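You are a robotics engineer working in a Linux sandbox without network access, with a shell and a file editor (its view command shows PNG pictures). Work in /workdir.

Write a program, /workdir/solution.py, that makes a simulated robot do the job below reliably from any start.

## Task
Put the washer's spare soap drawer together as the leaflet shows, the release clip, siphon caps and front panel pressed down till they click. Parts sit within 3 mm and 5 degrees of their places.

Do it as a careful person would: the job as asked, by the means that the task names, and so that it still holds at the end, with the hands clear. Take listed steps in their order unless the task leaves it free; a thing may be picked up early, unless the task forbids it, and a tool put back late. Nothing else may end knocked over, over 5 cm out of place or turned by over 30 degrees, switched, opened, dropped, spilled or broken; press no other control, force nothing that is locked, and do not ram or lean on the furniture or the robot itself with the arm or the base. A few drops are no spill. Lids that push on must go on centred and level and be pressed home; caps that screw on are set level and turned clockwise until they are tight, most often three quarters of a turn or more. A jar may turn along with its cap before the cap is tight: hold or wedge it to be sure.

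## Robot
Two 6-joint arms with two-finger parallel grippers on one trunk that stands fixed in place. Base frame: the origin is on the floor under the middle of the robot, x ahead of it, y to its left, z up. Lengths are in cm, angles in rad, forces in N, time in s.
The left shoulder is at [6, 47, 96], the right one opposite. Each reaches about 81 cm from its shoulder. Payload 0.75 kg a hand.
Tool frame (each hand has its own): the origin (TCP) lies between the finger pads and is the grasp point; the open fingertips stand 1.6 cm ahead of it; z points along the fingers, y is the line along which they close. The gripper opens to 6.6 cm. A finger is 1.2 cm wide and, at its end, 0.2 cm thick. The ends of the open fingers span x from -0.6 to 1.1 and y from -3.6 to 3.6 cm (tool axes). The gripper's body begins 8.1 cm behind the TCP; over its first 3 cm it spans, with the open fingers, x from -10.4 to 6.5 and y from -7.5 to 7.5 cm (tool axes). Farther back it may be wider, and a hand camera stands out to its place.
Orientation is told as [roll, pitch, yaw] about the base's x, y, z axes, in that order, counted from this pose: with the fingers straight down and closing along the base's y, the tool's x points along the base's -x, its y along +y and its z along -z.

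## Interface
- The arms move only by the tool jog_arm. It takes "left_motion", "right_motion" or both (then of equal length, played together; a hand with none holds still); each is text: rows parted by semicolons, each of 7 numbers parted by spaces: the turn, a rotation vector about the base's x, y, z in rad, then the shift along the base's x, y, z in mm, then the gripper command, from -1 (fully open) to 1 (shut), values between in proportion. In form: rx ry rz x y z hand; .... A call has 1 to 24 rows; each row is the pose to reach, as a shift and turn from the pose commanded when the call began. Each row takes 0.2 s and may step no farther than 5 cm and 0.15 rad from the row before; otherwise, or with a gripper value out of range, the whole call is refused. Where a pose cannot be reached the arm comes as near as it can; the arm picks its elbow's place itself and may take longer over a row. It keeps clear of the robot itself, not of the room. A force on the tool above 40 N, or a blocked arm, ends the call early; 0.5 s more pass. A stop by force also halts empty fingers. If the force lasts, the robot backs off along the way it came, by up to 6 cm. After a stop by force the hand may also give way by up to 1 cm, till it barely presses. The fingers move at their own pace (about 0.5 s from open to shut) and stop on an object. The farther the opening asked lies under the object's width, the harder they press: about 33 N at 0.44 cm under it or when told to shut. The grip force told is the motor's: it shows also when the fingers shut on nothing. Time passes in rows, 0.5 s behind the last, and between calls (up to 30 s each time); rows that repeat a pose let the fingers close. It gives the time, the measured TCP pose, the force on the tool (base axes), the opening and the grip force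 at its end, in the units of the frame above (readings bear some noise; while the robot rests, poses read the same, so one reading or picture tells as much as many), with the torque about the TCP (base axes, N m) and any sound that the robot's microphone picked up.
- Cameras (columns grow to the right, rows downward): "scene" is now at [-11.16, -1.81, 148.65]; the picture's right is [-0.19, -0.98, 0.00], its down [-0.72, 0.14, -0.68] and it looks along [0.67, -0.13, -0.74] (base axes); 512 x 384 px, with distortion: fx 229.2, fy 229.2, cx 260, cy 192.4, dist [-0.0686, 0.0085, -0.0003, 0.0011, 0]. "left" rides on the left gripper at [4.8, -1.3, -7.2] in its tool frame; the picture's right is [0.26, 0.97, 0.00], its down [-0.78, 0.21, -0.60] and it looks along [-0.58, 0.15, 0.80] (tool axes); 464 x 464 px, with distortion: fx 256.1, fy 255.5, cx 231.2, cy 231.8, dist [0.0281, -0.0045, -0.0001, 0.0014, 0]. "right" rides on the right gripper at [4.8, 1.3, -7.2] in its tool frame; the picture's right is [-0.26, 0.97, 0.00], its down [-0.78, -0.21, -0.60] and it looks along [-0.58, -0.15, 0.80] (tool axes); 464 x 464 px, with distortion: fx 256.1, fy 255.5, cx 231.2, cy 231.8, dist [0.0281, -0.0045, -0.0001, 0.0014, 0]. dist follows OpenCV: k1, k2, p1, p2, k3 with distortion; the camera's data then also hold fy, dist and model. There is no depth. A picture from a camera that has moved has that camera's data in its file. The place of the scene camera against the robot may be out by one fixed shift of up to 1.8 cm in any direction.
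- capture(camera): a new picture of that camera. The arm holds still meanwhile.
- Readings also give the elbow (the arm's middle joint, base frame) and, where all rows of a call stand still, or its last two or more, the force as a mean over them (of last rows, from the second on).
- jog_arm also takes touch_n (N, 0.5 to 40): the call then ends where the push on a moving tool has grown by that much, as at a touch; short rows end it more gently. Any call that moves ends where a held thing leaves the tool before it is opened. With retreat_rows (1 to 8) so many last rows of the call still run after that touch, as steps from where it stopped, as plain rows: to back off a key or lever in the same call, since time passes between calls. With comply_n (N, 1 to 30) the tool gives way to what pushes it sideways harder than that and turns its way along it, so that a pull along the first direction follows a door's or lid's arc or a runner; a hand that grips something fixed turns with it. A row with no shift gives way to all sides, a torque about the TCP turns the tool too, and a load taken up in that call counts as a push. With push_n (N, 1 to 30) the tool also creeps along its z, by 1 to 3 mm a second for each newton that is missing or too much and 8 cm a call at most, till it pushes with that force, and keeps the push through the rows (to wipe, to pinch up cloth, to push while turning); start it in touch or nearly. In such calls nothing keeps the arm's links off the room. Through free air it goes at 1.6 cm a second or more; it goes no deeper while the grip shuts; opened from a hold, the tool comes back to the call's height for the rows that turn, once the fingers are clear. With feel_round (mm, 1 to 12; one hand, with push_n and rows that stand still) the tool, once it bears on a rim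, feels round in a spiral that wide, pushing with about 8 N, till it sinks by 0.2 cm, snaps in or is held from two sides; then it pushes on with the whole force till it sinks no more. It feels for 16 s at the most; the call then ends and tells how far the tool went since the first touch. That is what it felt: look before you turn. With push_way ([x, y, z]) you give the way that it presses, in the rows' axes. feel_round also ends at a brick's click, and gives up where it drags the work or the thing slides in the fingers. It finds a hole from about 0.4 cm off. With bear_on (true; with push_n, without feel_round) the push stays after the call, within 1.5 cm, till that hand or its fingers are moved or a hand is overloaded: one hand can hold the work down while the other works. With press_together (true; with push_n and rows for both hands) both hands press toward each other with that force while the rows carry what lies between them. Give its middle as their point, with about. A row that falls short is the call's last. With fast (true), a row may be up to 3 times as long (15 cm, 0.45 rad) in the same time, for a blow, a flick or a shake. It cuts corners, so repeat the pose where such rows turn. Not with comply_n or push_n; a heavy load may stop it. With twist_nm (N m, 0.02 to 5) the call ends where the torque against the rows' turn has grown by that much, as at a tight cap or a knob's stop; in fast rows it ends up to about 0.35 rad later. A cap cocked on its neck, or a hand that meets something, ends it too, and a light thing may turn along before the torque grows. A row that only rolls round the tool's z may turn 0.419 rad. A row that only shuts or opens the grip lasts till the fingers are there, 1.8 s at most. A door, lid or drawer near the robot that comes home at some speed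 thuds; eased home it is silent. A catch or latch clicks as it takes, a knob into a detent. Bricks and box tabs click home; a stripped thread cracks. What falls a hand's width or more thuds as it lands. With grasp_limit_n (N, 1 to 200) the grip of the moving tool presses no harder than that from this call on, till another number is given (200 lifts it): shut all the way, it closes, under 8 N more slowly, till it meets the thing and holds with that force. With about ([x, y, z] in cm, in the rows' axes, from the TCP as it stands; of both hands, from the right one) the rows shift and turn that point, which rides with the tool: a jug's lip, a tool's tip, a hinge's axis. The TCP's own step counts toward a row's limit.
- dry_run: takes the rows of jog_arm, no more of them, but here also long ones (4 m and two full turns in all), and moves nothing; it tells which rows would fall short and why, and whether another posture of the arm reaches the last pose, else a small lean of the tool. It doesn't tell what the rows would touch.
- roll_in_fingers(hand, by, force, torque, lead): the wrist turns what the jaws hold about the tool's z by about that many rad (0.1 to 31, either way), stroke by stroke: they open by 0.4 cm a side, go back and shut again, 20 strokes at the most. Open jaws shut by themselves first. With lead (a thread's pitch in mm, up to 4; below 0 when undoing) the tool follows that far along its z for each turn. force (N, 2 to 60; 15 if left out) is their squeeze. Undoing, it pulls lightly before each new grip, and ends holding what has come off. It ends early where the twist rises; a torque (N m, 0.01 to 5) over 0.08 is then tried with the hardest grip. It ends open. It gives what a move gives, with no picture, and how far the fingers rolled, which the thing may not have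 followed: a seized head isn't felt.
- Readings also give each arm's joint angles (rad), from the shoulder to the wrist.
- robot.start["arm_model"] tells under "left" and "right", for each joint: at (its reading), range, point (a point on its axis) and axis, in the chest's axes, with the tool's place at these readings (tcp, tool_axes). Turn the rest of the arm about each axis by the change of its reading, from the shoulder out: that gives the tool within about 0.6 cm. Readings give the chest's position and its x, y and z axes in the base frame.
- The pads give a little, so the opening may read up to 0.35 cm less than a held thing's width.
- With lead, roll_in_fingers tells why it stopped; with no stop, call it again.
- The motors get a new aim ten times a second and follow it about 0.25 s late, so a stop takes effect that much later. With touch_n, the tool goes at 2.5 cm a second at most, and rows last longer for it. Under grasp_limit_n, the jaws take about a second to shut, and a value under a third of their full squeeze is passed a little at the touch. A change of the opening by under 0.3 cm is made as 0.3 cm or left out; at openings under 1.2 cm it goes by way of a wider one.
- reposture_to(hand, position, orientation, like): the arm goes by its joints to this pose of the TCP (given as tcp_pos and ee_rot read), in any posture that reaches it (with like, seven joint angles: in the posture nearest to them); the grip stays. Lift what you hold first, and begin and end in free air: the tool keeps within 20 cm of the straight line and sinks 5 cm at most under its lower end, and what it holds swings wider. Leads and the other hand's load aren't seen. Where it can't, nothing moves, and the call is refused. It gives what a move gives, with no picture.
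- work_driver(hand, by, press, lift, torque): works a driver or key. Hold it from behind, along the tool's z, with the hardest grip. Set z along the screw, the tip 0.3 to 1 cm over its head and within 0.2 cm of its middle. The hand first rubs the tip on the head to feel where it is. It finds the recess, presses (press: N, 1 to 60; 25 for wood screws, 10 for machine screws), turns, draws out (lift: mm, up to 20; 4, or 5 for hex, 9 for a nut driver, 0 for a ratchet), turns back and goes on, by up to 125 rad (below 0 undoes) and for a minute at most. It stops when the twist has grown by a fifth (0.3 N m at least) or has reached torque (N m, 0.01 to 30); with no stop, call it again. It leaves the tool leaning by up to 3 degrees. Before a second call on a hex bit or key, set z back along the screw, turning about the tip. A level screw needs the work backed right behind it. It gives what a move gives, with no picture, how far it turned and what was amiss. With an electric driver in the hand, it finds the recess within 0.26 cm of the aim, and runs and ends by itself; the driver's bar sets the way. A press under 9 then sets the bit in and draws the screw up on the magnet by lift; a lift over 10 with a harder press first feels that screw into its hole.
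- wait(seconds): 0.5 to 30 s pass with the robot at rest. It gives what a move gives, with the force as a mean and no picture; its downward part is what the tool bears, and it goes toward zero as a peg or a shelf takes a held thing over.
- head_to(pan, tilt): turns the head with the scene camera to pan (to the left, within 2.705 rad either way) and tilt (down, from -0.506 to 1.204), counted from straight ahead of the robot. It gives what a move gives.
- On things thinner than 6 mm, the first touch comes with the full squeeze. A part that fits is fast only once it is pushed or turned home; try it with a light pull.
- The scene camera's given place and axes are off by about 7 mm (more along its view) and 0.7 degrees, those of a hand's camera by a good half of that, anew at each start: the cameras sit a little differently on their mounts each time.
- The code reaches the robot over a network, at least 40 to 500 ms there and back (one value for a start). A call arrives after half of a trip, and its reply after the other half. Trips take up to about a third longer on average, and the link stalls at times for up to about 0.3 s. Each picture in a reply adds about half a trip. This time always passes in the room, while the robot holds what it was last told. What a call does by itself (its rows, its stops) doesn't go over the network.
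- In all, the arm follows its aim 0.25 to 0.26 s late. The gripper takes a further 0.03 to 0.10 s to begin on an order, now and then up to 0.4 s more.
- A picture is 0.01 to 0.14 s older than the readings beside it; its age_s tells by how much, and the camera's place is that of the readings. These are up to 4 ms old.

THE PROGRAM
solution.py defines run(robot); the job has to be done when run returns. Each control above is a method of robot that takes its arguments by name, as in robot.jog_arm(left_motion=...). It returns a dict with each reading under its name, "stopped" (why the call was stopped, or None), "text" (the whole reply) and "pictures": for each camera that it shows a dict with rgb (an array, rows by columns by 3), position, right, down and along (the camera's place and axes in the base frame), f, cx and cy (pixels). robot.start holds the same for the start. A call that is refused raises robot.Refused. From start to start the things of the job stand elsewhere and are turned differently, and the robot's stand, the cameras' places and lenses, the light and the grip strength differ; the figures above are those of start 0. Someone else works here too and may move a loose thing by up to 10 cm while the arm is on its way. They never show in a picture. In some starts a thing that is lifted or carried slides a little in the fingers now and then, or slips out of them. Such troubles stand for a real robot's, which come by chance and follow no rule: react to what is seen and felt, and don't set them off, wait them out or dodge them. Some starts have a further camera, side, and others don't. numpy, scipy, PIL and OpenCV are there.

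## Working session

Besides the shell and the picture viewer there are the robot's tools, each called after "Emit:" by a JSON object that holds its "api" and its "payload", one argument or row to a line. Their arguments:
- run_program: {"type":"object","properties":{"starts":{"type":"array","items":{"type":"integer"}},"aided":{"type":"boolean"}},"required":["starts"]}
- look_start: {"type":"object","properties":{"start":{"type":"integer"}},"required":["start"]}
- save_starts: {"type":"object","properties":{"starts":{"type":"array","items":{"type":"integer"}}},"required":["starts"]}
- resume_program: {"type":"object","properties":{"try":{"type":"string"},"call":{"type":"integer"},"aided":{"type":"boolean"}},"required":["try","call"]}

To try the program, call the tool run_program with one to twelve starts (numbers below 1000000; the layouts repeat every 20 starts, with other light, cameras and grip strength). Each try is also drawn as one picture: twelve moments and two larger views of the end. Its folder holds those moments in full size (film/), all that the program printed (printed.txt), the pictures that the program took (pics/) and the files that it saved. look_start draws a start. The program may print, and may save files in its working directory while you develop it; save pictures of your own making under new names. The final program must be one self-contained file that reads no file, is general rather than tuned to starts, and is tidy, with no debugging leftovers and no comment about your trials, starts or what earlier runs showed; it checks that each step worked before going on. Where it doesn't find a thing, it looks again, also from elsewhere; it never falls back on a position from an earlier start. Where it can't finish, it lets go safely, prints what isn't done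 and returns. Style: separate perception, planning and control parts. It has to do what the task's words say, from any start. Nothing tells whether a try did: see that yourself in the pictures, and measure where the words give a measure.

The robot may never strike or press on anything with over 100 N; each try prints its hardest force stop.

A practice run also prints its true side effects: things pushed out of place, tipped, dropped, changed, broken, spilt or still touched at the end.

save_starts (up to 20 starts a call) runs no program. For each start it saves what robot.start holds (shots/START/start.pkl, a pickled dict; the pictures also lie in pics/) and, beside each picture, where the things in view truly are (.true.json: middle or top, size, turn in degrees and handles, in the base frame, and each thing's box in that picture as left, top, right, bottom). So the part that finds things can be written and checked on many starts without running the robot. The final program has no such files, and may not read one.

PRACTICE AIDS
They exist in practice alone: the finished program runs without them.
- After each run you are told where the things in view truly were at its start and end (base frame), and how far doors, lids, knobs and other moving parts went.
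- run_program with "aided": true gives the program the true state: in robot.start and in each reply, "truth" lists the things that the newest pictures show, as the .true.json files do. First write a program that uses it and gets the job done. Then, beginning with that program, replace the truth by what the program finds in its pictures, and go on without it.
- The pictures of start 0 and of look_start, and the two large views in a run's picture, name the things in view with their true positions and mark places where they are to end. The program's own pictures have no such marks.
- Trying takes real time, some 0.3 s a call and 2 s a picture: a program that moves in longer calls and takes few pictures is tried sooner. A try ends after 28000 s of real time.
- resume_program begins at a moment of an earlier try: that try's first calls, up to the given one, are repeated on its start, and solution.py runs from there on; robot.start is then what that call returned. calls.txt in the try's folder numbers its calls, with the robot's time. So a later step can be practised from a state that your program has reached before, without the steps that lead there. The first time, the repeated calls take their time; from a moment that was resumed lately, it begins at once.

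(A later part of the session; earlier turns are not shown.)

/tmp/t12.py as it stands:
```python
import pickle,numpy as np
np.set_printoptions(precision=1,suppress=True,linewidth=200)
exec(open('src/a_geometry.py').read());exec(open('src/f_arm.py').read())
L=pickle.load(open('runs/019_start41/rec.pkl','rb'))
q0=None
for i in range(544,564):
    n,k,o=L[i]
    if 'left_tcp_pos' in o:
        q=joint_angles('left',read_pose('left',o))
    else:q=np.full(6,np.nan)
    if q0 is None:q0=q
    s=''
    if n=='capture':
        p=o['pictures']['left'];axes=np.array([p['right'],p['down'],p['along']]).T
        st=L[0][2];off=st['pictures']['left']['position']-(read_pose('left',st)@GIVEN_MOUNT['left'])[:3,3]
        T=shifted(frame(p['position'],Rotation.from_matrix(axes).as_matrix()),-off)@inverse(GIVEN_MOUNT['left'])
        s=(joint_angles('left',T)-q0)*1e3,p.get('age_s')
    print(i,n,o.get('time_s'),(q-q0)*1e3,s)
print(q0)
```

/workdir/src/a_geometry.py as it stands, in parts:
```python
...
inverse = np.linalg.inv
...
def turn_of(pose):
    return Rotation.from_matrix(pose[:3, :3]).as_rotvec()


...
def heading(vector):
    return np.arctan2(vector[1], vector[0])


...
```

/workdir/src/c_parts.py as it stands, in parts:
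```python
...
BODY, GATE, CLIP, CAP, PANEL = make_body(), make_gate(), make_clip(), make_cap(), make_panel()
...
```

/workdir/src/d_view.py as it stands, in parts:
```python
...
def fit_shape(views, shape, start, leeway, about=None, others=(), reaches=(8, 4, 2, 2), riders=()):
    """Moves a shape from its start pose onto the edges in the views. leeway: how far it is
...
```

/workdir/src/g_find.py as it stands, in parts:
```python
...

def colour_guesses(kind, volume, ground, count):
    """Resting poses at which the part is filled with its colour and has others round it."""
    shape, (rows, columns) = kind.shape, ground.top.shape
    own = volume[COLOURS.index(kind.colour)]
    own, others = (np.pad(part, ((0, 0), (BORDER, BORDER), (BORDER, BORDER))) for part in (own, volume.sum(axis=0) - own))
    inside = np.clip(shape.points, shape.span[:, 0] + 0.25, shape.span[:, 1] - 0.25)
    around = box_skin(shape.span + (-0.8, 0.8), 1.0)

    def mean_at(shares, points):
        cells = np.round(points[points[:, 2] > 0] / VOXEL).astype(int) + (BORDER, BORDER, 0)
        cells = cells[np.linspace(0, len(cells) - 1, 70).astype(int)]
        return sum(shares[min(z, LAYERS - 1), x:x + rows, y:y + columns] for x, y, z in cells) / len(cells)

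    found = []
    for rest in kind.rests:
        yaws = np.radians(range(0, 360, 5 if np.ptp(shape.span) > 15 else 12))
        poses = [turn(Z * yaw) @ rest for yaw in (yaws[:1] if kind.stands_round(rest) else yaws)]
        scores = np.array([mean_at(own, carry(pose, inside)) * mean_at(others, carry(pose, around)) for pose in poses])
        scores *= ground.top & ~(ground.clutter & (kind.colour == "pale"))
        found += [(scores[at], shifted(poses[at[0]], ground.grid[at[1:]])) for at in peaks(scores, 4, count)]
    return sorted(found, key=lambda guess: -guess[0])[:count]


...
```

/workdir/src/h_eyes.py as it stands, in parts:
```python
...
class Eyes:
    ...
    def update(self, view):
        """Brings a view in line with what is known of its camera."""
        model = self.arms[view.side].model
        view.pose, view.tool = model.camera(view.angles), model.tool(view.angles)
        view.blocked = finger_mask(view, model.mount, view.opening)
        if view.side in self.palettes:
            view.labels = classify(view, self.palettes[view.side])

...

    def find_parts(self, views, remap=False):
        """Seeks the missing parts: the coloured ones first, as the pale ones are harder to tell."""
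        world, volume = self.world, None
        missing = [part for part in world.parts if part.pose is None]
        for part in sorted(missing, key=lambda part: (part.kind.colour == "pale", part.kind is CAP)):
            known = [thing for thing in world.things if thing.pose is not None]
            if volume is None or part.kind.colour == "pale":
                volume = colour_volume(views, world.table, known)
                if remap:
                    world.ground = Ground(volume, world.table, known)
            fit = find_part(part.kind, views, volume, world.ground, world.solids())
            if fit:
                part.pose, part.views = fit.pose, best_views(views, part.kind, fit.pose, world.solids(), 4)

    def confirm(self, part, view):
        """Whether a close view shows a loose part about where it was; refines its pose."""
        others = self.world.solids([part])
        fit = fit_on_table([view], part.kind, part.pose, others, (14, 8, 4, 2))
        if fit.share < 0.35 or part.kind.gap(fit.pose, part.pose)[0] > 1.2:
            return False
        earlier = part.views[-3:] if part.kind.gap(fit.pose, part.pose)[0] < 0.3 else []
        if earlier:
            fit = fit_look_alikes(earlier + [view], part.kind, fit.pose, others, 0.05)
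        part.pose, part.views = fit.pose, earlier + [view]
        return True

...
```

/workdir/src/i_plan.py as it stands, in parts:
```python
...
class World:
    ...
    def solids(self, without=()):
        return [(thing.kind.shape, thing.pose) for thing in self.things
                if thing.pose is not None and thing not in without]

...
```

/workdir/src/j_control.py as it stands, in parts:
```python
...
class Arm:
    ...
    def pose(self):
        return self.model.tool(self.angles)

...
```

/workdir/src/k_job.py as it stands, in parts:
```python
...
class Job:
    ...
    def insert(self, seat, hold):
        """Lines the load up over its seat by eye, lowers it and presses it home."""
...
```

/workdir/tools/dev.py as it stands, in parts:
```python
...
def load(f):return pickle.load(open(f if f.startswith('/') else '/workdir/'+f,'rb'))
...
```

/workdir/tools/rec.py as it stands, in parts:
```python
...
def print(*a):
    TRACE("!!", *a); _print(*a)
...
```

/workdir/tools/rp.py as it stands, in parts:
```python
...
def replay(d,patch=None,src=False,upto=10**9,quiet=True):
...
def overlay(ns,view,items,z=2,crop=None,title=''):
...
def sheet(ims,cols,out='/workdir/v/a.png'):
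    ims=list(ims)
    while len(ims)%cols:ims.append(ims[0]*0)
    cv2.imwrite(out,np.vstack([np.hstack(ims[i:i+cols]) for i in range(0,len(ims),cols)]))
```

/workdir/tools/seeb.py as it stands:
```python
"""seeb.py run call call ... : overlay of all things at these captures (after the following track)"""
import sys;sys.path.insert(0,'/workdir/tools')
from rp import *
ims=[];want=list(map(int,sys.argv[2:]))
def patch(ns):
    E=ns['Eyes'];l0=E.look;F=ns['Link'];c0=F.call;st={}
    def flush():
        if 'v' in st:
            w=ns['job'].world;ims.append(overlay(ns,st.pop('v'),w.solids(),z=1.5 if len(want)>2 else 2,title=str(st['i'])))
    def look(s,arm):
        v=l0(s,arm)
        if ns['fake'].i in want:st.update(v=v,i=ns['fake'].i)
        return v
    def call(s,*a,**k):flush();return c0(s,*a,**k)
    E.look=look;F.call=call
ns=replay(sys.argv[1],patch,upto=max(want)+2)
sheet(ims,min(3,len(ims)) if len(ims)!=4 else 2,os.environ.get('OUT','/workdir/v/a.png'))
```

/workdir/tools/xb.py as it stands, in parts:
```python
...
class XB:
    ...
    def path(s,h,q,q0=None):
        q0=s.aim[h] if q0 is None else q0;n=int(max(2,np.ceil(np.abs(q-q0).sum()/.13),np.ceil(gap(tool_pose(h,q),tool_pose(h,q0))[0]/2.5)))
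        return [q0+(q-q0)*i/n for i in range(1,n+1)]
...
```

```bash
cd /workdir && sed -i "s/q=joint_angles('left',read_pose('left',o))/q=read_angles('left',o)/; s/if q0 is None:q0=q/if q0 is None and np.isfinite(q).all():q0=q\n    if q0 is None:continue/" /tmp/t12.py && python3 /tmp/t12.py; python3 - <<'E'
import pickle
L=pickle.load(open('/workdir/runs/019_start41/rec.pkl','rb'))
print(L[547][2].keys()); print(L[546][2]['text']); print(L[547][2]['text'])
E
```

```text
545 jog_arm 999.4 [0. 0. 0. 0. 0. 0.] 
546 jog_arm 1001.8 [ 2. -7.  4.  0. -2.  0.] 
547 capture None [nan nan nan nan nan nan] (array([ 2.3, -6.3,  0.8,  0.4,  3.3, -1.7]), 0.032)
548 jog_arm 1004.6 [ 4. -4.  0.  2. -5. -9.] 
549 jog_arm 1006.9 [ 5. -4. -2.  2. -2. -9.] 
550 jog_arm 1009.2 [  5.  -7.   9.  -7.  -5. -12.] 
551 jog_arm 1011.5 [  4.  -6.   2.   2.  -3. -16.] 
552 jog_arm 1013.9 [  4.  -9.   2.   6.  -5. -14.] 
553 capture None [nan nan nan nan nan nan] (array([  2.6,  -8.1,   0. ,   5. ,  -1.3, -14.6]), 0.051)
554 jog_arm 1016.8 [  2.  -9.  14.   0. -10.   0.] 
555 jog_arm 1019.1 [  4. -14.  21.   0. -16.  -2.] 
556 capture None [nan nan nan nan nan nan] (array([  3.7, -12.2,  17.1,  -0.4, -11.5,  -3.1]), 0.037)
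557 jog_arm 1021.9 [ -2.  14. -26.  11.  16. -21.] 
558 jog_arm 1024.2 [  0.   8. -23.   9.  11. -17.] 
559 jog_arm 1026.6 [  0.  12. -24.   6.  18. -17.] 
560 jog_arm 1028.9 [  0.  21. -47.   9.  28. -17.] 
561 capture None [nan nan nan nan nan nan] (array([ -0.8,  22.8, -50.8,   8.5,  32.4, -19.1]), 0.022)
562 jog_arm 1030.5 [  0.  21. -33.   9.  16. -21.] 
563 jog_arm 1031.7 [  0.  21. -16.   9.  -3. -26.] 
[-0.8  0.9  0.9  0.2  1.1  2.3]
dict_keys(['stopped', 'text', 'taken', 'truth', 'pictures'])
time_s: 1001.8
left_tcp_pos: [50.84, 4.87, 86.2]
left_ee_rot: [0.016, 0.33, 3.067]
left_ft_force: [1.5, -3.1, 2.6]
left_ft_torque: [0.22, 0.09, 0.06]
left_width: 1.33
left_grasp_force: 32.9
left_joint angles: [0.822, 0.88, 0.0, 0.873, -0.23, 1.141, -2.33]
left_elbow: [24.31, 27.28, 110.5]
right_tcp_pos: [25.64, -38.18, 103.63]
right_ee_rot: [0.009, -0.03, -0.004]
right_ft_force: [0.0, 0.5, -0.8]
right_ft_torque: [-0.01, 0.0, 0.02]
right_width: 4.13
right_grasp_force: 0.0
right_joint angles: [0.424, -0.497, 0.0, 2.122, -0.003, 1.485, 0.428]
right_elbow: [-2.31, -50.71, 125.2]
left joints allow a turn about the tool's z of: [0.698, -5.236]
chest position: [0.01, -0.0, 95.99]
chest axes: [[1.0, 0.0, 0.0], [0.0, 1.0, 0.0], [0.0, 0.0, 1.0]]
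head pan, tilt: [-0.077, 0.771]
taken
```

```bash
cd /workdir && sed -i "s/q=read_angles('left',o)/q=joint_angles('left',read_pose('left',o))/" /tmp/t12.py && python3 /tmp/t12.py
```

```text
545 jog_arm 999.4 [0. 0. 0. 0. 0. 0.] 
546 jog_arm 1001.8 [ 1.4 -6.2  4.   2.1 -1.4 -2.8] 
547 capture None [nan nan nan nan nan nan] (array([ 1.6, -5.6,  1.1,  1.2,  2.7, -1.1]), 0.032)
548 jog_arm 1004.6 [ 3.1 -2.5 -1.4  0.6 -2.7 -7.8] 
549 jog_arm 1006.9 [ 5.2 -1.4 -3.8  1.1  0.7 -7.6] 
550 jog_arm 1009.2 [  4.9  -6.6   8.7  -6.9  -4.9 -11. ] 
551 jog_arm 1011.5 [  2.6  -5.    0.6   2.6  -3.5 -15.6] 
552 jog_arm 1013.9 [  2.6  -8.7   3.2   5.   -5.7 -13.4] 
553 capture None [nan nan nan nan nan nan] (array([  2. ,  -7.5,   0.3,   5.8,  -1.8, -14. ]), 0.051)
554 jog_arm 1016.8 [ 1.  -8.4 13.3  2.  -9.2 -0.9] 
555 jog_arm 1019.1 [  3.9 -14.2  23.2   0.2 -18.1  -1. ] 
556 capture None [nan nan nan nan nan nan] (array([  3.1, -11.6,  17.3,   0.4, -12.1,  -2.5]), 0.037)
557 jog_arm 1021.9 [ -2.6  14.7 -26.7  10.1  16.6 -21. ] 
558 jog_arm 1024.2 [  0.1   9.8 -24.2   9.5  11.3 -14.8] 
559 jog_arm 1026.6 [ -0.6  11.6 -22.1   7.1  16.4 -17.4] 
560 jog_arm 1028.9 [ -1.3  21.5 -46.1  10.3  27.4 -18. ] 
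561 capture None [nan nan nan nan nan nan] (array([ -1.5,  23.4, -50.5,   9.4,  31.8, -18.5]), 0.022)
562 jog_arm 1030.5 [ -0.8  21.9 -32.4   8.4  16.4 -19.9] 
563 jog_arm 1031.7 [ -0.1  19.8 -10.4   9.5  -7.1 -25.9] 
[-0.8  0.9  0.9  0.2  1.1  2.3]
```

```bash
cd /workdir && cat > /tmp/t13.py <<'E'
import sys;sys.path.insert(0,'/workdir/tools')
from rp import *
def patch(ns):
    E=ns['Eyes'];t0=E.track_body
    def tb(s,view,least=80):
        r=t0(s,view,least);w=s.world;i=ns['fake'].i
        if i>500:
            T=[t for t in ns['fake'].log[i][2]['truth'] if 'body' in t['name'] or 'drawer' in t['name']]
            print(i,w.body.pose[:3,3],np.degrees(ns['turn_of'](w.body.pose)),'panel',w.parts[-1].pose[:3,3],np.degrees(ns['turn_of'](w.parts[-1].pose)),[(t['name'],t.get('centre'),t.get('turn_deg',t.get('yaw'))) for t in T][:1])
        return r
    E.track_body=tb
ns=replay('019_start41',patch,upto=586)
print(ns['fake'].log[556][2]['truth'][0])
E
export OMP_NUM_THREADS=1; (timeout 500 python3 /tmp/t13.py & timeout 500 python3 tools/seeb.py 019_start41 553 556; wait)
```

```text
replay: End('end at 558')
544 [53.61 15.04 73.84] [-0.13 -0.15 -9.45] panel [51.9   4.34 80.73] [ 0.28  0.8  -8.27] [('soap drawer body', [53.1, 15.1, 76.4], -8.0)]
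547 [53.6  15.05 73.89] [-0.42 -0.04 -8.62] panel [51.78  4.28 79.19] [-0.01  0.1  -9.21] [('soap drawer body', [53.1, 15.1, 76.4], -8.0)]
553 [53.6  15.1  73.85] [-0.27 -0.09 -9.3 ] panel [52.    4.21 79.39] [-0.34 -0.39 -8.57] [('soap drawer body', [53.1, 15.1, 76.4], -8.0)]
556 [53.61 14.97 73.86] [ 0.15 -0.09 -8.26] panel [51.79  4.32 79.07] [-0.24 -0.06 -9.19] [('soap drawer body', [53.1, 15.1, 76.4], -8.0)]
561 [53.59 15.03 73.84] [-0.25 -0.   -8.89] panel [52.07  4.02 79.07] [ 0.15  0.16 -8.14] [('soap drawer body', [53.1, 15.1, 76.4], -8.0)]
574 [53.37 15.01 73.82] [-0.55  0.05 -8.17] panel [51.87  4.22 74.01] [ 0.16  0.26 -8.09] [('soap drawer body', [52.9, 15.1, 76.4], -8.0)]
579 [53.36 15.02 73.95] [ 0.39 -0.08 -8.21] panel [51.81  4.23 73.87] [ 0.39 -0.08 -8.21] [('soap drawer body', [52.9, 15.2, 76.4], -8.0)]
581 [53.42 15.05 73.84] [-0.28  0.02 -8.22] panel [51.86  4.26 73.9 ] [-0.28  0.02 -8.22] [('soap drawer body', [52.9, 15.2, 76.4], -8.0)]
583 [53.42 15.06 73.81] [ 0.    0.16 -8.3 ] panel [51.85  4.27 73.82] [ 0.    0.16 -8.3 ] [('soap drawer body', [52.9, 15.2, 76.4], -8.0)]
585 [53.41 15.05 73.86] [-0.2  -0.17 -8.43] panel [51.81  4.27 73.89] [-0.2  -0.17 -8.43] [('soap drawer body', [52.9, 15.2, 76.4], -8.0)]
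replay: End('end at 586')
{'name': 'soap drawer body', 'centre': [53.1, 15.1, 76.4], 'size': [17.0, 20.7, 4.8], 'yaw': -8.0, 'tilt': 0, 'foot_top_z': [74.0, 78.8]}
```

View /workdir/v/a.png

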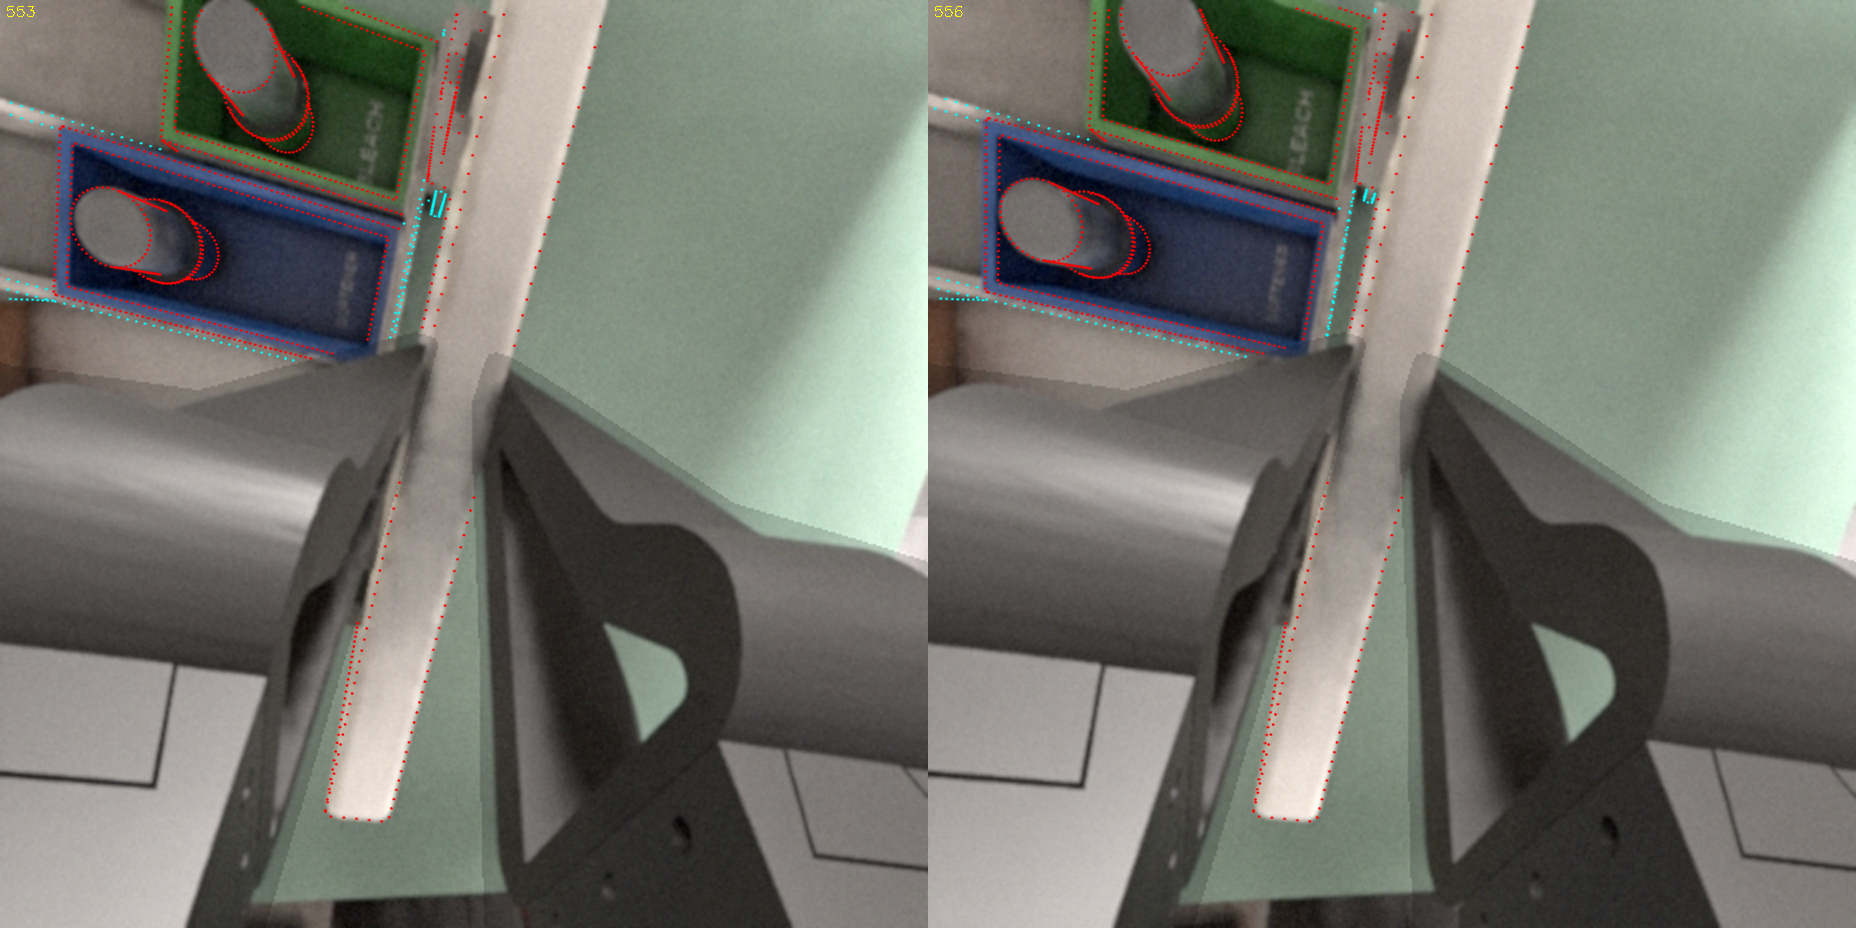

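```bash
cd /workdir && cat > /tmp/t13.py <<'E'
import sys;sys.path.insert(0,'/workdir/tools')
from rp import *
V={}
def patch(ns):
    E=ns['Eyes'];t0=E.track_body
    def tb(s,view,least=80):
        r=t0(s,view,least);w=s.world;i=ns['fake'].i
        V[i]=(view,w.body.pose.copy(),w.riders,w.solids(w.drawer),[t.pose.copy() for t in w.parts if t.pose is not None])
        return r
    E.track_body=tb
ns=replay(sys.argv[1],patch);globals().update({k:v for k,v in ns.items() if not k.startswith('__') and k!='print'})
prev=None
for i,(v,B,R,O,P) in V.items():
    f=fit_shape([v],BODY.shape,B,[.004,.004,.04,.5,.5,.08],None,O,(6,4,2,2),R)
    g=fit_shape([v],BODY.shape,B,[.04,.04,.04,.5,.5,.5],None,O,(6,4,2,2),R)
    print(i,v.side[0],np.round(v.angles*1e3),'used %.2f'%np.degrees(heading(B[:3,0])),'riders %.2f'%np.degrees(heading(f.pose[:3,0])),'free',np.degrees(turn_of(g.pose)),g.pose[:3,3],f.shown)
E
export OMP_NUM_THREADS=1; timeout 550 python3 /tmp/t13.py 019_start41
```

```text
57 l [ -554.   980.   822.  -161.  1276. -2215.] used 3.12 riders 3.12 free [-0.13 -0.13  3.12] [56.03 11.68 73.85] 531
75 l [ -709.   669.  1043.  -103.  1191. -2026.] used -8.65 riders -8.65 free [-0.24 -0.09 -8.65] [54.46 14.55 73.86] 1481
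92 l [-563.  706. 1171.  -13. 1295. -488.] used -8.49 riders -8.49 free [ 0.3   0.28 -8.48] [54.43 14.51 73.85] 534
96 l [-563.  744. 1168.  -12. 1263. -493.] used -8.47 riders -8.47 free [ 0.1   0.14 -8.47] [54.43 14.54 73.83] 496
99 l [-562.  735. 1183.  -13. 1254. -487.] used -8.45 riders -8.44 free [ 0.31  0.18 -8.44] [54.44 14.53 73.85] 500
108 l [-563.  790. 1207.  -11. 1175. -489.] used -8.43 riders -8.43 free [-0.15  0.07 -8.44] [54.44 14.52 73.85] 434
113 l [-565.  728. 1182.   -8. 1265. -493.] used -8.41 riders -8.40 free [ 0.08  0.14 -8.4 ] [54.4  14.51 73.85] 684
156 l [-354.  871. 1015. -357. 1238. 1417.] used -8.41 riders -8.42 free [ 0.22 -0.01 -8.42] [54.39 14.49 73.83] 627
160 l [-362.  900. 1029. -342. 1194. 1418.] used -8.46 riders -8.46 free [ 0.12 -0.1  -8.46] [54.41 14.51 73.83] 585
165 l [-361.  920. 1037. -347. 1167. 1425.] used -8.40 riders -8.40 free [ 0.11 -0.2  -8.4 ] [54.45 14.5  73.81] 537
171 l [-363.  866. 1026. -325. 1232. 1393.] used -8.33 riders -8.30 free [ 0.24 -0.13 -8.3 ] [54.38 14.55 73.81] 889
188 l [ -535.   998.   685.  -331.  1370. -1988.] used -8.31 riders -8.30 free [-0.05  0.02 -8.3 ] [54.37 14.58 73.8 ] 624
192 l [ -531.  1028.   692.  -347.  1334. -1965.] used -8.30 riders -8.28 free [-0.08  0.02 -8.28] [54.35 14.57 73.82] 678
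201 l [ -532.  1073.   732.  -352.  1263. -1941.] used -8.35 riders -8.32 free [-0.12  0.05 -8.32] [54.17 14.61 73.83] 653
204 l [ -533.  1008.   724.  -339.  1337. -1969.] used -8.15 riders -8.11 free [-0.09  0.17 -8.11] [54.27 14.6  73.82] 1017
220 l [-659.  880.  950.  299.  919. -735.] used -8.40 riders -8.26 free [-0.39  0.09 -8.28] [54.3  14.63 73.93] 277
228 l [ -708.   799.  1221.   671.   657. -1108.] used -8.50 riders -8.38 free [-0.43  0.01 -8.44] [54.29 14.63 73.96] 235
231 l [ -711.   771.  1282.   753.   598. -1202.] used -8.46 riders -8.36 free [-0.37 -0.08 -8.39] [54.3  14.63 73.92] 234
240 l [ -710.   822.  1297.   854.   547. -1317.] used -8.37 riders -8.24 free [-0.22 -0.15 -8.25] [54.34 14.66 73.83] 269
244 l [-699.  835. 1090.  510.  805. -968.] used -8.34 riders -8.20 free [-0.45  0.1  -8.27] [54.06 14.73 73.95] 257
254 l [-696.  825. 1104.  494.  799. -942.] used -8.31 riders -8.19 free [-0.37  0.   -8.22] [54.08 14.75 73.92] 261
261 l [-692.  855. 1121.  522.  743. -980.] used -8.39 riders -8.14 free [-0.34 -0.11 -8.17] [54.11 14.75 73.89] 251
266 l [-690.  815. 1141.  516.  736. -948.] used -8.36 riders -8.46 free [-0.23 -0.59 -8.42] [54.13 14.77 73.83] 221
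275 l [ -690.   894.  1133.   555.   692. -1002.] used -8.27 riders -8.26 free [-0.1  -0.39 -8.27] [54.01 14.83 73.82] 269
280 l [-690.  816. 1135.  492.  758. -924.] used -8.11 riders -8.10 free [-0.24 -0.67 -8.27] [53.98 14.81 73.78] 439
395 l [-604.  879.  873.  -20. 1253.  -18.] used -8.09 riders -8.18 free [ 0.05 -0.05 -8.16] [53.91 14.8  73.83] 668
401 l [-605.  897.  899.  -31. 1200.  -13.] used -8.15 riders -8.30 free [-0.07  0.03 -8.3 ] [53.87 14.83 73.89] 561
410 l [-604.  922.  952.  -32. 1111.  -13.] used -7.98 riders -8.10 free [-0.25 -0.31 -8.18] [53.94 14.8  73.82] 443
416 l [-604.  873.  942.  -35. 1173.  -20.] used -8.23 riders -8.42 free [-0.31 -0.05 -8.41] [53.89 14.85 73.83] 754
459 l [-597.  829. 1045.  -58.  784.   10.] used -7.88 riders -7.89 free [ 0.28 -0.84 -7.82] [53.91 14.82 73.82] 330
463 l [-610.  846. 1064.  -20.  748.  -16.] used -7.94 riders -8.16 free [ 0.12 -0.63 -8.03] [53.92 14.84 73.82] 330
471 l [-607.  899. 1074.  -32.  691.  -16.] used -8.05 riders -8.35 free [-0.15 -0.39 -8.35] [53.8  14.92 73.84] 290
478 l [-610.  840. 1091.  -36.  737.  -26.] used -8.20 riders -8.40 free [ 0.13 -0.05 -8.34] [53.64 15.04 73.88] 394
544 l [-819.  898.  782.  220. 1234. 2336.] used -9.45 riders -8.31 free [-0.32 -0.21 -8.32] [53.63 15.04 73.81] 596
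547 l [-822.  881.  870.  230. 1146. 2328.] used -8.62 riders -8.29 free [-0.45 -0.01 -8.3 ] [53.58 15.04 73.86] 542
553 l [-821.  879.  869.  235. 1142. 2315.] used -9.30 riders -8.31 free [-0.12 -0.2  -8.29] [53.61 15.07 73.84] 563
556 l [-820.  875.  886.  230. 1131. 2327.] used -8.26 riders -8.22 free [-0.22 -0.22 -8.25] [53.61 15.02 73.83] 535
561 l [-825.  910.  818.  239. 1175. 2311.] used -8.89 riders -8.29 free [-0.39  0.02 -8.29] [53.58 15.02 73.82] 567
574 l [-824.  953.  906.  252. 1048. 2275.] used -8.17 riders -8.16 free [-0.7   0.46 -8.2 ] [53.36 15.   73.79] 322
579 l [-823.  894.  842.  232. 1174. 2314.] used -8.21 riders -8.17 free [ 0.53 -0.18 -8.17] [53.36 15.06 73.96] 838
581 l [-673.  837.  803.  198. 1292. 2176.] used -8.22 riders -8.49 free [-0.24 -0.29 -8.49] [53.4  15.05 73.86] 1376
583 l [-725.  749.  998.  215. 1491.  136.] used -8.30 riders -8.41 free [-0.13 -0.23 -8.42] [53.41 15.05 73.85] 1542
585 l [ -671.   813.   932.   -29.  1421. -1663.] used -8.43 riders -8.40 free [-0.18 -0.2  -8.4 ] [53.41 15.06 73.85] 1184
```

```bash
cd /workdir && cat > /tmp/t14.py <<'E'
import sys;sys.path.insert(0,'/workdir/tools')
from rp import *
V={}
def patch(ns):
    E=ns['Eyes'];t0=E.track_body
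    def tb(s,view,least=80):
        r=t0(s,view,least);w=s.world;i=ns['fake'].i
        V[i]=(view,w.body.pose.copy(),w.riders,w.solids(w.drawer),w.solids([w.body]))
        return r
    E.track_body=tb
ns=replay('019_start41',patch,upto=562);globals().update({k:v for k,v in ns.items() if not k.startswith('__') and k!='print'})
ims=[]
for i in (544,553):
    v,B,R,O,O2=V[i]
    f=fit_shape([v],BODY.shape,B,[.004,.004,.04,.5,.5,.08],None,O,(6,4,2,2),R)
    for lw in ([.004,.004,.03,.03,.03,.03],[.002,.002,.001,.03,.03,.03],[.002,.002,.001,.015,.015,.015]):
        g=fit_shape([v],BODY.shape,f.pose,lw,None,O2,(2,2))
        print(i,g.shown,g.share,(inverse(f.pose)@g.pose)[:3,3],np.degrees(turn_of(inverse(f.pose)@g.pose)))
    for P in (f.pose,B):
        im=overlay(ns,v,[(BODY.shape,P)]+[(s,P@o) for s,o in R]+O,z=3.5)
        ims.append(im[:int(210*3.5),:int(260*3.5)])
sheet(ims,2)
E
export OMP_NUM_THREADS=1; timeout 550 python3 /tmp/t14.py
```

```text
replay: End('end at 562')
544 153 0.50020534781785 [ 0.01 -0.04  0.02] [ 0.17 -0.01 -0.12]
544 147 0.47337164996074843 [ 0.02 -0.04  0.01] [ 0.04 -0.   -0.  ]
544 146 0.4429306139511842 [ 0.01 -0.02  0.  ] [ 0.01  0.01 -0.01]
553 155 0.32549220408722435 [ 0.01 -0.01  0.01] [-0.1  -0.01 -0.42]
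553 145 0.3494805042009008 [ 0.01 -0.04  0.01] [ 0.02 -0.   -0.01]
553 142 0.331955849708509 [ 0.01 -0.01  0.  ] [-0.01  0.01 -0.01]
```

View /workdir/v/a.png

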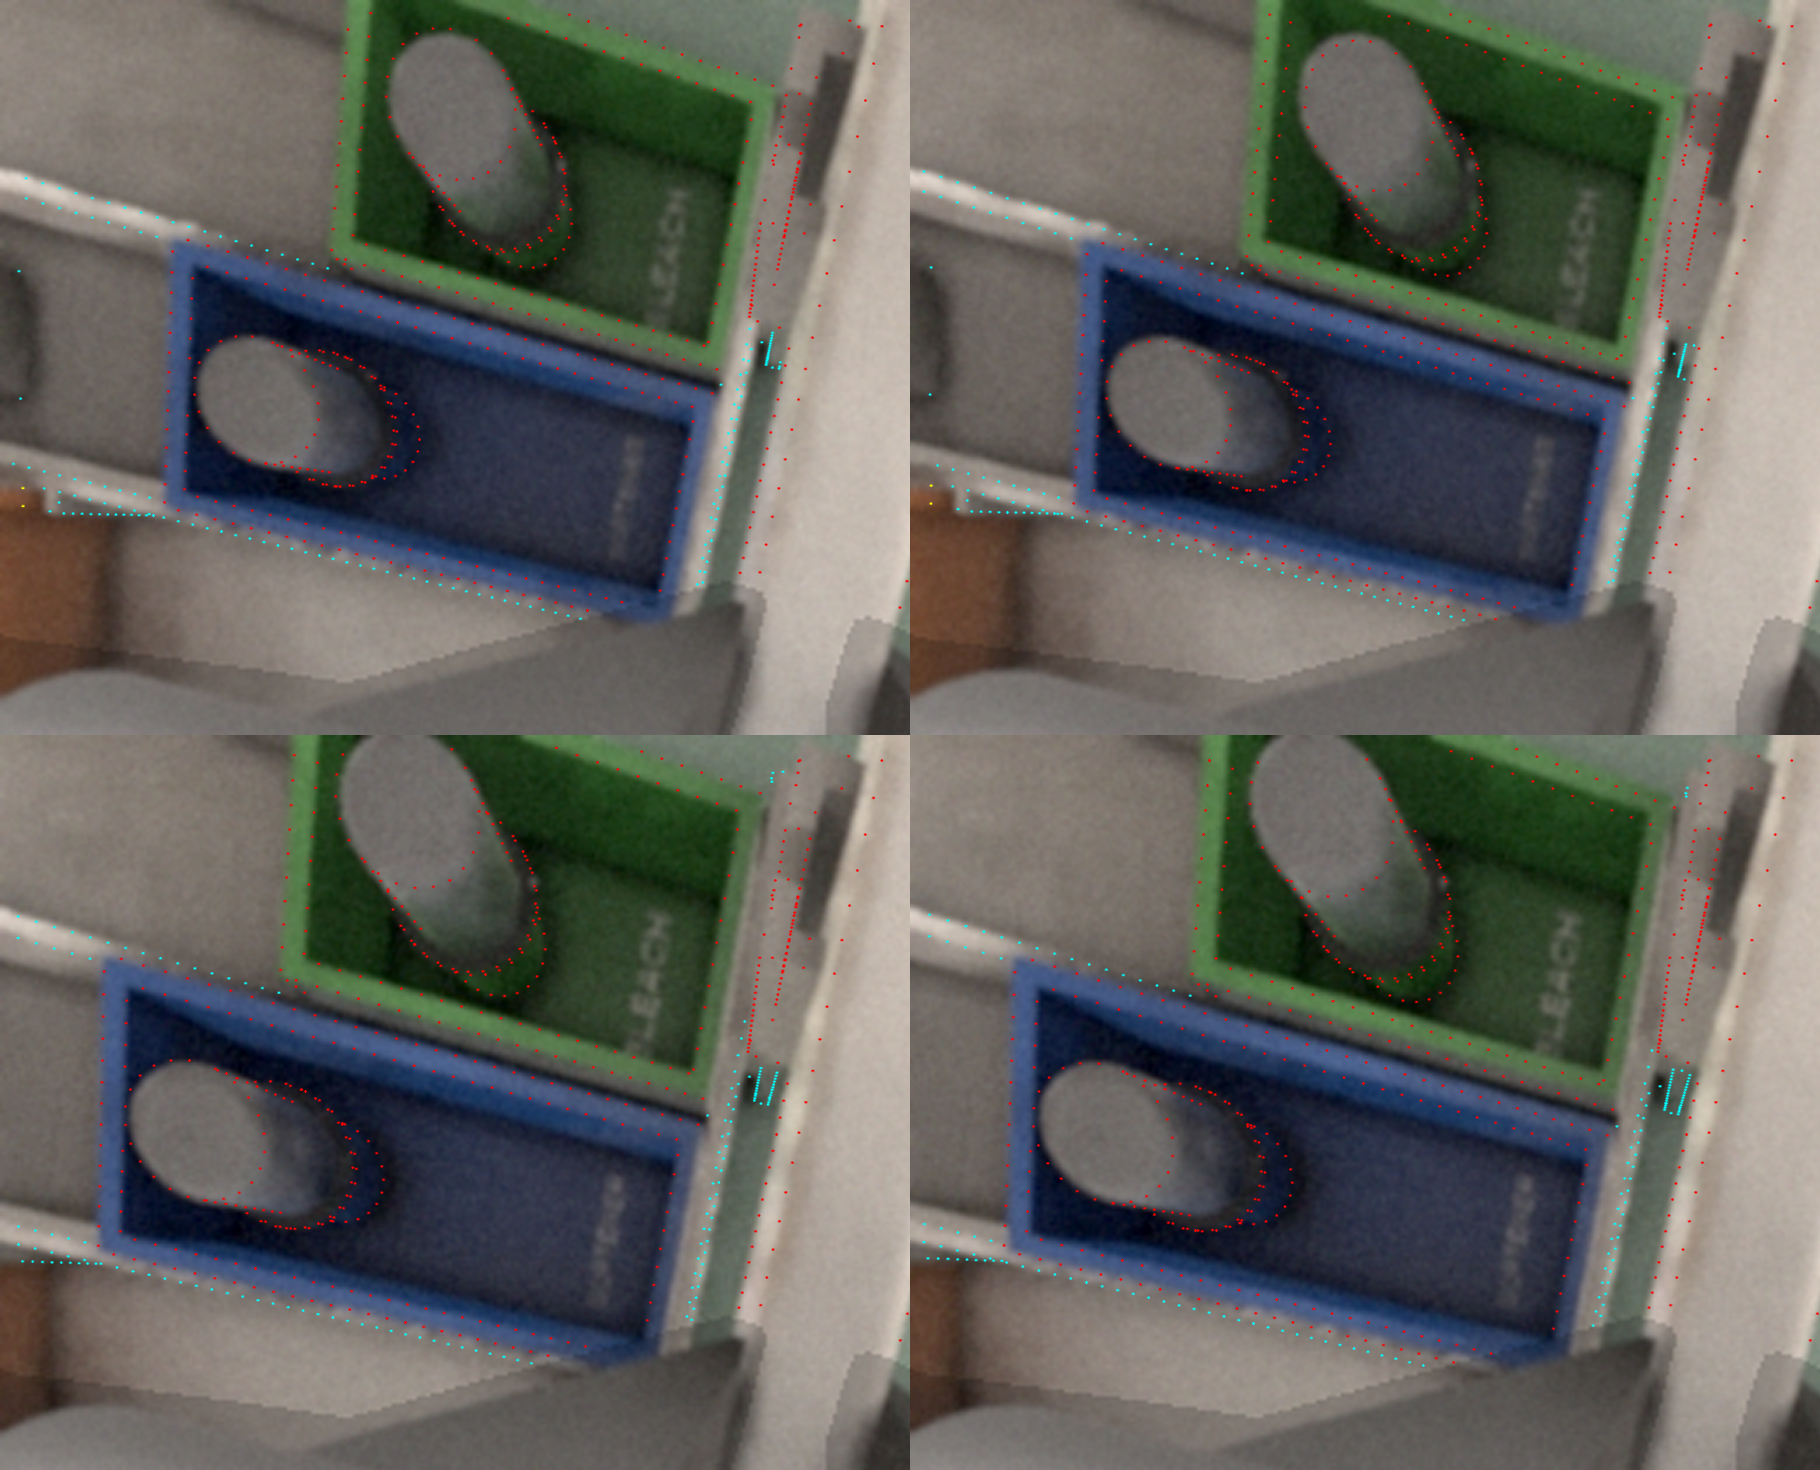

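```bash
cd /workdir && cat > /tmp/t15.py <<'E'
import sys;sys.path.insert(0,'/workdir/tools')
from rp import *
def patch(ns):
    f0=ns['fit_shape']
    def fs(views,shape,start,leeway,*a,**k):
        r=f0(views,shape,start,leeway,*a,**k)
        if shape is ns['BODY'].shape and ns['fake'].i>540:
            print(ns['fake'].i,np.degrees(ns['turn_of'](start)),np.degrees(ns['turn_of'](r.pose)),r.pose[:3,3],r.shown,round(r.count),leeway)
        return r
    ns['fit_shape']=fs
ns=replay('019_start41',patch,upto=562)
E
export OMP_NUM_THREADS=1; timeout 550 python3 /tmp/t15.py;  grep -n "search\|!!\|^siphon\|down\|lost" runs/019_start41/trace.txt | head -40
```

```text
544 [ 0.   0.  -8.2] [-0.19 -0.08 -8.31] [53.62 15.04 73.84] 598 324 [0.   0.   0.04 0.5  0.5  0.08]
544 [ 0.   0.  -8.2] [-0.18 -0.08 -8.3 ] [53.62 15.04 73.83] 597 324 [0.   0.   0.04 0.5  0.5  0.08]
544 [-0.19 -0.08 -8.31] [-0.13 -0.15 -9.45] [53.61 15.04 73.84] 192 89 [0.   0.   0.03 0.03 0.03 0.03]
547 [ 0.    0.   -9.45] [-0.17 -0.05 -8.25] [53.58 15.06 73.87] 541 306 [0.   0.   0.04 0.5  0.5  0.08]
547 [ 0.    0.   -9.45] [-0.17 -0.05 -8.25] [53.58 15.06 73.87] 541 306 [0.   0.   0.04 0.5  0.5  0.08]
547 [-0.17 -0.05 -8.25] [-0.42 -0.04 -8.62] [53.6  15.05 73.89] 165 55 [0.   0.   0.03 0.03 0.03 0.03]
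553 [ 0.    0.   -8.62] [-0.07 -0.08 -8.27] [53.6  15.07 73.85] 562 307 [0.   0.   0.04 0.5  0.5  0.08]
553 [ 0.    0.   -8.62] [-0.07 -0.08 -8.27] [53.6  15.07 73.85] 562 307 [0.   0.   0.04 0.5  0.5  0.08]
553 [-0.07 -0.08 -8.27] [-0.27 -0.09 -9.3 ] [53.6  15.1  73.85] 185 60 [0.   0.   0.03 0.03 0.03 0.03]
556 [ 0.   0.  -9.3] [-0.12 -0.07 -8.23] [53.6  15.02 73.85] 536 306 [0.   0.   0.04 0.5  0.5  0.08]
556 [ 0.   0.  -9.3] [-0.12 -0.07 -8.23] [53.6  15.02 73.85] 536 306 [0.   0.   0.04 0.5  0.5  0.08]
556 [-0.12 -0.07 -8.23] [ 0.15 -0.09 -8.26] [53.61 14.97 73.86] 165 64 [0.   0.   0.03 0.03 0.03 0.03]
561 [ 0.    0.   -8.26] [-0.16 -0.02 -8.26] [53.58 15.03 73.84] 567 311 [0.   0.   0.04 0.5  0.5  0.08]
561 [ 0.    0.   -8.26] [-0.16 -0.02 -8.26] [53.58 15.03 73.84] 567 311 [0.   0.   0.04 0.5  0.5  0.08]
561 [-0.16 -0.02 -8.26] [-0.25 -0.   -8.89] [53.59 15.03 73.84] 174 55 [0.   0.   0.03 0.03 0.03 0.03]
replay: End('end at 562')
34:body search False [54.46 14.56 73.86]
100:  down [0.   0.07 0.23]
257:siphon cap [('r', 0, 1.8), ('r', 0, 1.8), ('r', 30, 1.8), ('r', 60, 1.8), ('l', 10, 1.8), ('l', 10, 1.8)] t 551.8
280:  down [0.1  0.06 0.09]
281:siphon cap [('r', 30, 1.8), ('r', 60, 1.8), ('l', 10, 1.8), ('l', 10, 1.8)] t 593.9
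302:  down [0.04 0.08 0.28]
303:siphon cap [('l', 10, 1.8), ('l', 10, 1.8)] t 636.7
305:!! softener's siphon cap: the siphon cap is no longer there
306:search ['siphon cap'] [41.8   0.6  75.84]
308:search ['siphon cap'] [41.8   2.2  75.84]
310:search ['siphon cap'] [37.   -1.   75.84]
312:search ['siphon cap'] [32.2  -1.   75.84]
314:siphon cap [('r', 0, 1.8), ('r', 0, 1.8), ('r', 30, 1.8), ('r', 60, 1.8), ('l', 10, 1.8), ('l', 10, 1.8)] t 668.2
335:  down [0.02 0.05 0.05]
336:search ['siphon cap'] [41.8   0.6  75.84]
338:search ['siphon cap'] [38.6  -4.2  75.84]
340:search ['siphon cap'] [38.6  -4.2  75.84]
342:siphon cap [('l', 10, 1.8), ('l', 10, 1.8)] t 723.8
384:siphon cap [('r', 30, 1.8), ('r', 60, 1.8), ('l', 30, 1.8), ('l', 30, 1.8)] t 780.2
405:  down [0.01 0.09 0.23]
406:siphon cap [('l', 30, 1.8), ('l', 30, 1.8)] t 824.8
465:  down [-0.03 -0.02  0.06]
481:!! front panel: stopped in row 1 (left hand): the held thing left the tool; the commanded pose is now the measured one
482:search ['front panel'] [33.8  23.   75.84]
484:search ['front panel'] [32.2  24.6  75.84]
486:search ['front panel'] [38.6  19.8  75.84]
568:!! calls 588 pics 107 cpu 87
```

```bash
cd /workdir && sed -n '281,343p' runs/019_start41/trace.txt | grep -v "^    \[" | cut -c1-150; python3 - <<'E'
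import pickle
L=pickle.load(open('/workdir/runs/019_start41/rec.pkl','rb'))
for i,(n,k,o) in enumerate(L):
    if 300<i<385 and isinstance(o,dict) and n=='capture':
        print(i,k,[(t['centre'],t.get('tilt'),t.get('yaw')) for t in o['truth'] if 'cap' in t['name']])
E
```

```text
siphon cap [('r', 30, 1.8), ('r', 60, 1.8), ('l', 10, 1.8), ('l', 10, 1.8)] t 593.9
# 310 pic
   settle 1 0.7
  grasp [ 0.03 -0.04  0.04] opening 1.64 1.8
# 321 pic
  held 0.66 107 [-0.04 -0.    0.02] [ 0.03 -0.54 -0.  ]
# 325 pic
  held 0.53 86 [-0.02 -0.02 -0.17] [-5.31  0.29  0.01]
   settle 1 0.4
  down [0.04 0.08 0.28]
siphon cap [('l', 10, 1.8), ('l', 10, 1.8)] t 636.7
# 336 pic
!! softener's siphon cap: the siphon cap is no longer there
search ['siphon cap'] [41.8   0.6  75.84]
# 338 pic
search ['siphon cap'] [41.8   2.2  75.84]
# 341 pic
search ['siphon cap'] [37.   -1.   75.84]
# 343 pic
search ['siphon cap'] [32.2  -1.   75.84]
# 346 pic
siphon cap [('r', 0, 1.8), ('r', 0, 1.8), ('r', 30, 1.8), ('r', 60, 1.8), ('l', 10, 1.8), ('l', 10, 1.8)] t 668.2
# 349 pic
   settle 1 0.8
  grasp [-0.05 -0.03  0.04] opening 1.64 1.8
# 359 pic
  held 0.64 134 [0.04 0.04 0.08] [-0.    0.49  0.  ]
# 362 pic
  held 0.67 140 [0.   0.07 0.02] [0.1  0.06 0.01]
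   settle 1 0.7
  down [0.02 0.05 0.05]
search ['siphon cap'] [41.8   0.6  75.84]
# 373 pic
search ['siphon cap'] [38.6  -4.2  75.84]
# 375 pic
search ['siphon cap'] [38.6  -4.2  75.84]
# 378 pic
siphon cap [('l', 10, 1.8), ('l', 10, 1.8)] t 723.8
# 381 pic
310 {'camera': 'right'} [([43.1, -12.7, 74.9], 90, -134.0), ([53.6, -14.2, 74.9], 90, -100.0)]
321 {'camera': 'right'} [([43.2, -12.7, 74.9], 90, -133.0), ([53.6, -14.2, 74.9], 90, -100.0)]
325 {'camera': 'right'} [([40.6, -0.1, 79.6], 1, -47.0), ([53.6, -14.2, 74.9], 90, -100.0)]
336 {'camera': 'left'} [([40.6, 0.2, 76.4], 0, -47.0), ([53.6, -14.2, 74.9], 90, -100.0)]
338 {'camera': 'left'} [([40.6, 0.2, 76.4], 0, -47.0), ([53.6, -14.2, 74.9], 90, -100.0)]
341 {'camera': 'left'} [([40.6, 0.2, 76.4], 0, -47.0), ([53.6, -14.2, 74.9], 90, -100.0)]
343 {'camera': 'left'} [([40.6, 0.2, 76.4], 0, -47.0), ([53.6, -14.2, 74.9], 90, -100.0)]
346 {'camera': 'left'} [([40.6, 0.2, 76.4], 0, -47.0), ([53.6, -14.2, 74.9], 90, -100.0)]
349 {'camera': 'right'} [([40.6, 0.2, 76.4], 0, -47.0), ([53.6, -14.2, 74.9], 90, -100.0)]
359 {'camera': 'right'} [([40.6, 0.2, 76.4], 0, -47.0), ([53.5, -14.2, 74.9], 90, -18.0)]
362 {'camera': 'right'} [([40.6, 0.2, 76.4], 0, -47.0), ([45.6, -12.4, 78.3], 89, 93.0)]
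373 {'camera': 'right'} [([40.6, 0.2, 76.4], 0, -47.0), ([46.0, -12.0, 74.9], 90, 46.0)]
375 {'camera': 'right'} [([40.6, 0.2, 76.4], 0, -47.0), ([46.0, -12.0, 74.9], 90, 46.0)]
378 {'camera': 'right'} [([40.6, 0.2, 76.4], 0, -47.0), ([46.0, -12.0, 74.9], 90, 46.0)]
381 {'camera': 'left'} [([40.6, 0.2, 76.4], 0, -47.0), ([46.0, -12.0, 74.9], 90, 46.0)]
```

```bash
cd /workdir && cat > /tmp/t16.py <<'E'
import sys;sys.path.insert(0,'/workdir/tools')
from rp import *
ims=[]
def patch(ns):
    E=ns['Eyes'];c0=E.confirm;l0=E.look;st={}
    def confirm(s,part,view):
        if ns['fake'].i==336:
            st['pose']=part.pose.copy();f=ns['fit_on_table']([view],part.kind,part.pose,s.world.solids([part]),(14,8,4,2))
            print(part.pose[:3,3],f.pose[:3,3],f.share,f.shown)
            ims.append(overlay(ns,view,[(part.kind.shape,f.pose)],z=3,crop=(200,),title='336'))
        return c0(s,part,view)
    def look(s,arm):
        v=l0(s,arm);i=ns['fake'].i
        if i in (338,341,343,346,378):
            f=ns['fit_on_table']([v],ns['CAP'],st['pose'],[],(14,8,4,2));print(i,f.pose[:3,3],f.share,f.shown)
            if i!=346:
                ims.append(overlay(ns,v,[(ns['CAP'].shape,f.pose)],z=3,crop=(200,),title=str(i)))
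            if i==341:
                import copy;u=copy.copy(v);u.rgb=np.array([(0,0,0),(200,200,200),(255,128,0),(255,0,0),(0,0,255),(0,255,0),(255,255,0),(255,0,255)],np.float32)[v.labels]
                ims.append(overlay(ns,u,[(ns['CAP'].shape,f.pose)],z=3,crop=(200,),title=str(i)))
        return v
    E.confirm=confirm;E.look=look
    g0=ns['find_part']
    def fp(kind,views,volume,ground,others):
        r=g0(kind,views,volume,ground,others)
        if ns['fake'].i>336:
            G=ns['colour_guesses'](kind,volume,ground,14)
            print('find',ns['fake'].i,r and (r.pose[:3,3],r.share),[(round(s,2),p[:3,3].round(1),p[2,2].round()) for s,p in G[:4]])
        return r
    ns['find_part']=fp
ns=replay('019_start41',patch,upto=380)
sheet(ims,3)
E
export OMP_NUM_THREADS=1; timeout 550 python3 /tmp/t16.py
```

```text
[41.05  0.08 73.84] [41.11  0.07 73.83] 0.3383899785348417 200
338 [41.05  0.07 73.84] 0.40715735840397116 202
341 [41.59  0.37 73.84] 0.3070704420713615 202
343 [41.05  0.07 73.83] 0.3113188425530577 207
find 343 None [(np.float32(0.54), array([41. ,  0.2, 78.6]), np.float64(-1.0)), (np.float32(0.53), array([41. ,  0.2, 73.8]), np.float64(1.0)), (np.float32(0.4), array([43. ,  0.1, 74.7]), np.float64(0.0)), (np.float32(0.38), array([39. ,  0.1, 74.7]), np.float64(0.0))]
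346 [41.07  0.15 73.84] 0.38043116617026906 113
find 346 None [(np.float32(0.56), array([41. ,  0.2, 78.6]), np.float64(-1.0)), (np.float32(0.55), array([41. ,  0.2, 73.8]), np.float64(1.0)), (np.float32(0.4), array([43. , -0.1, 74.7]), np.float64(0.0)), (np.float32(0.37), array([39. , -0.1, 74.7]), np.float64(0.0))]
378 [40.95  0.15 73.83] 0.5557368656409458 208
find 378 (array([40.97,  0.12, 73.87]), np.float64(0.5029880025258381)) [(np.float32(0.61), array([41. ,  0.2, 73.8]), np.float64(1.0)), (np.float32(0.61), array([41. ,  0.2, 78.6]), np.float64(-1.0)), (np.float32(0.4), array([42.9, -0.5, 74.7]), np.float64(0.0)), (np.float32(0.39), array([38.6,  0.5, 74.7]), np.float64(0.0))]
replay: End('end at 380')
```

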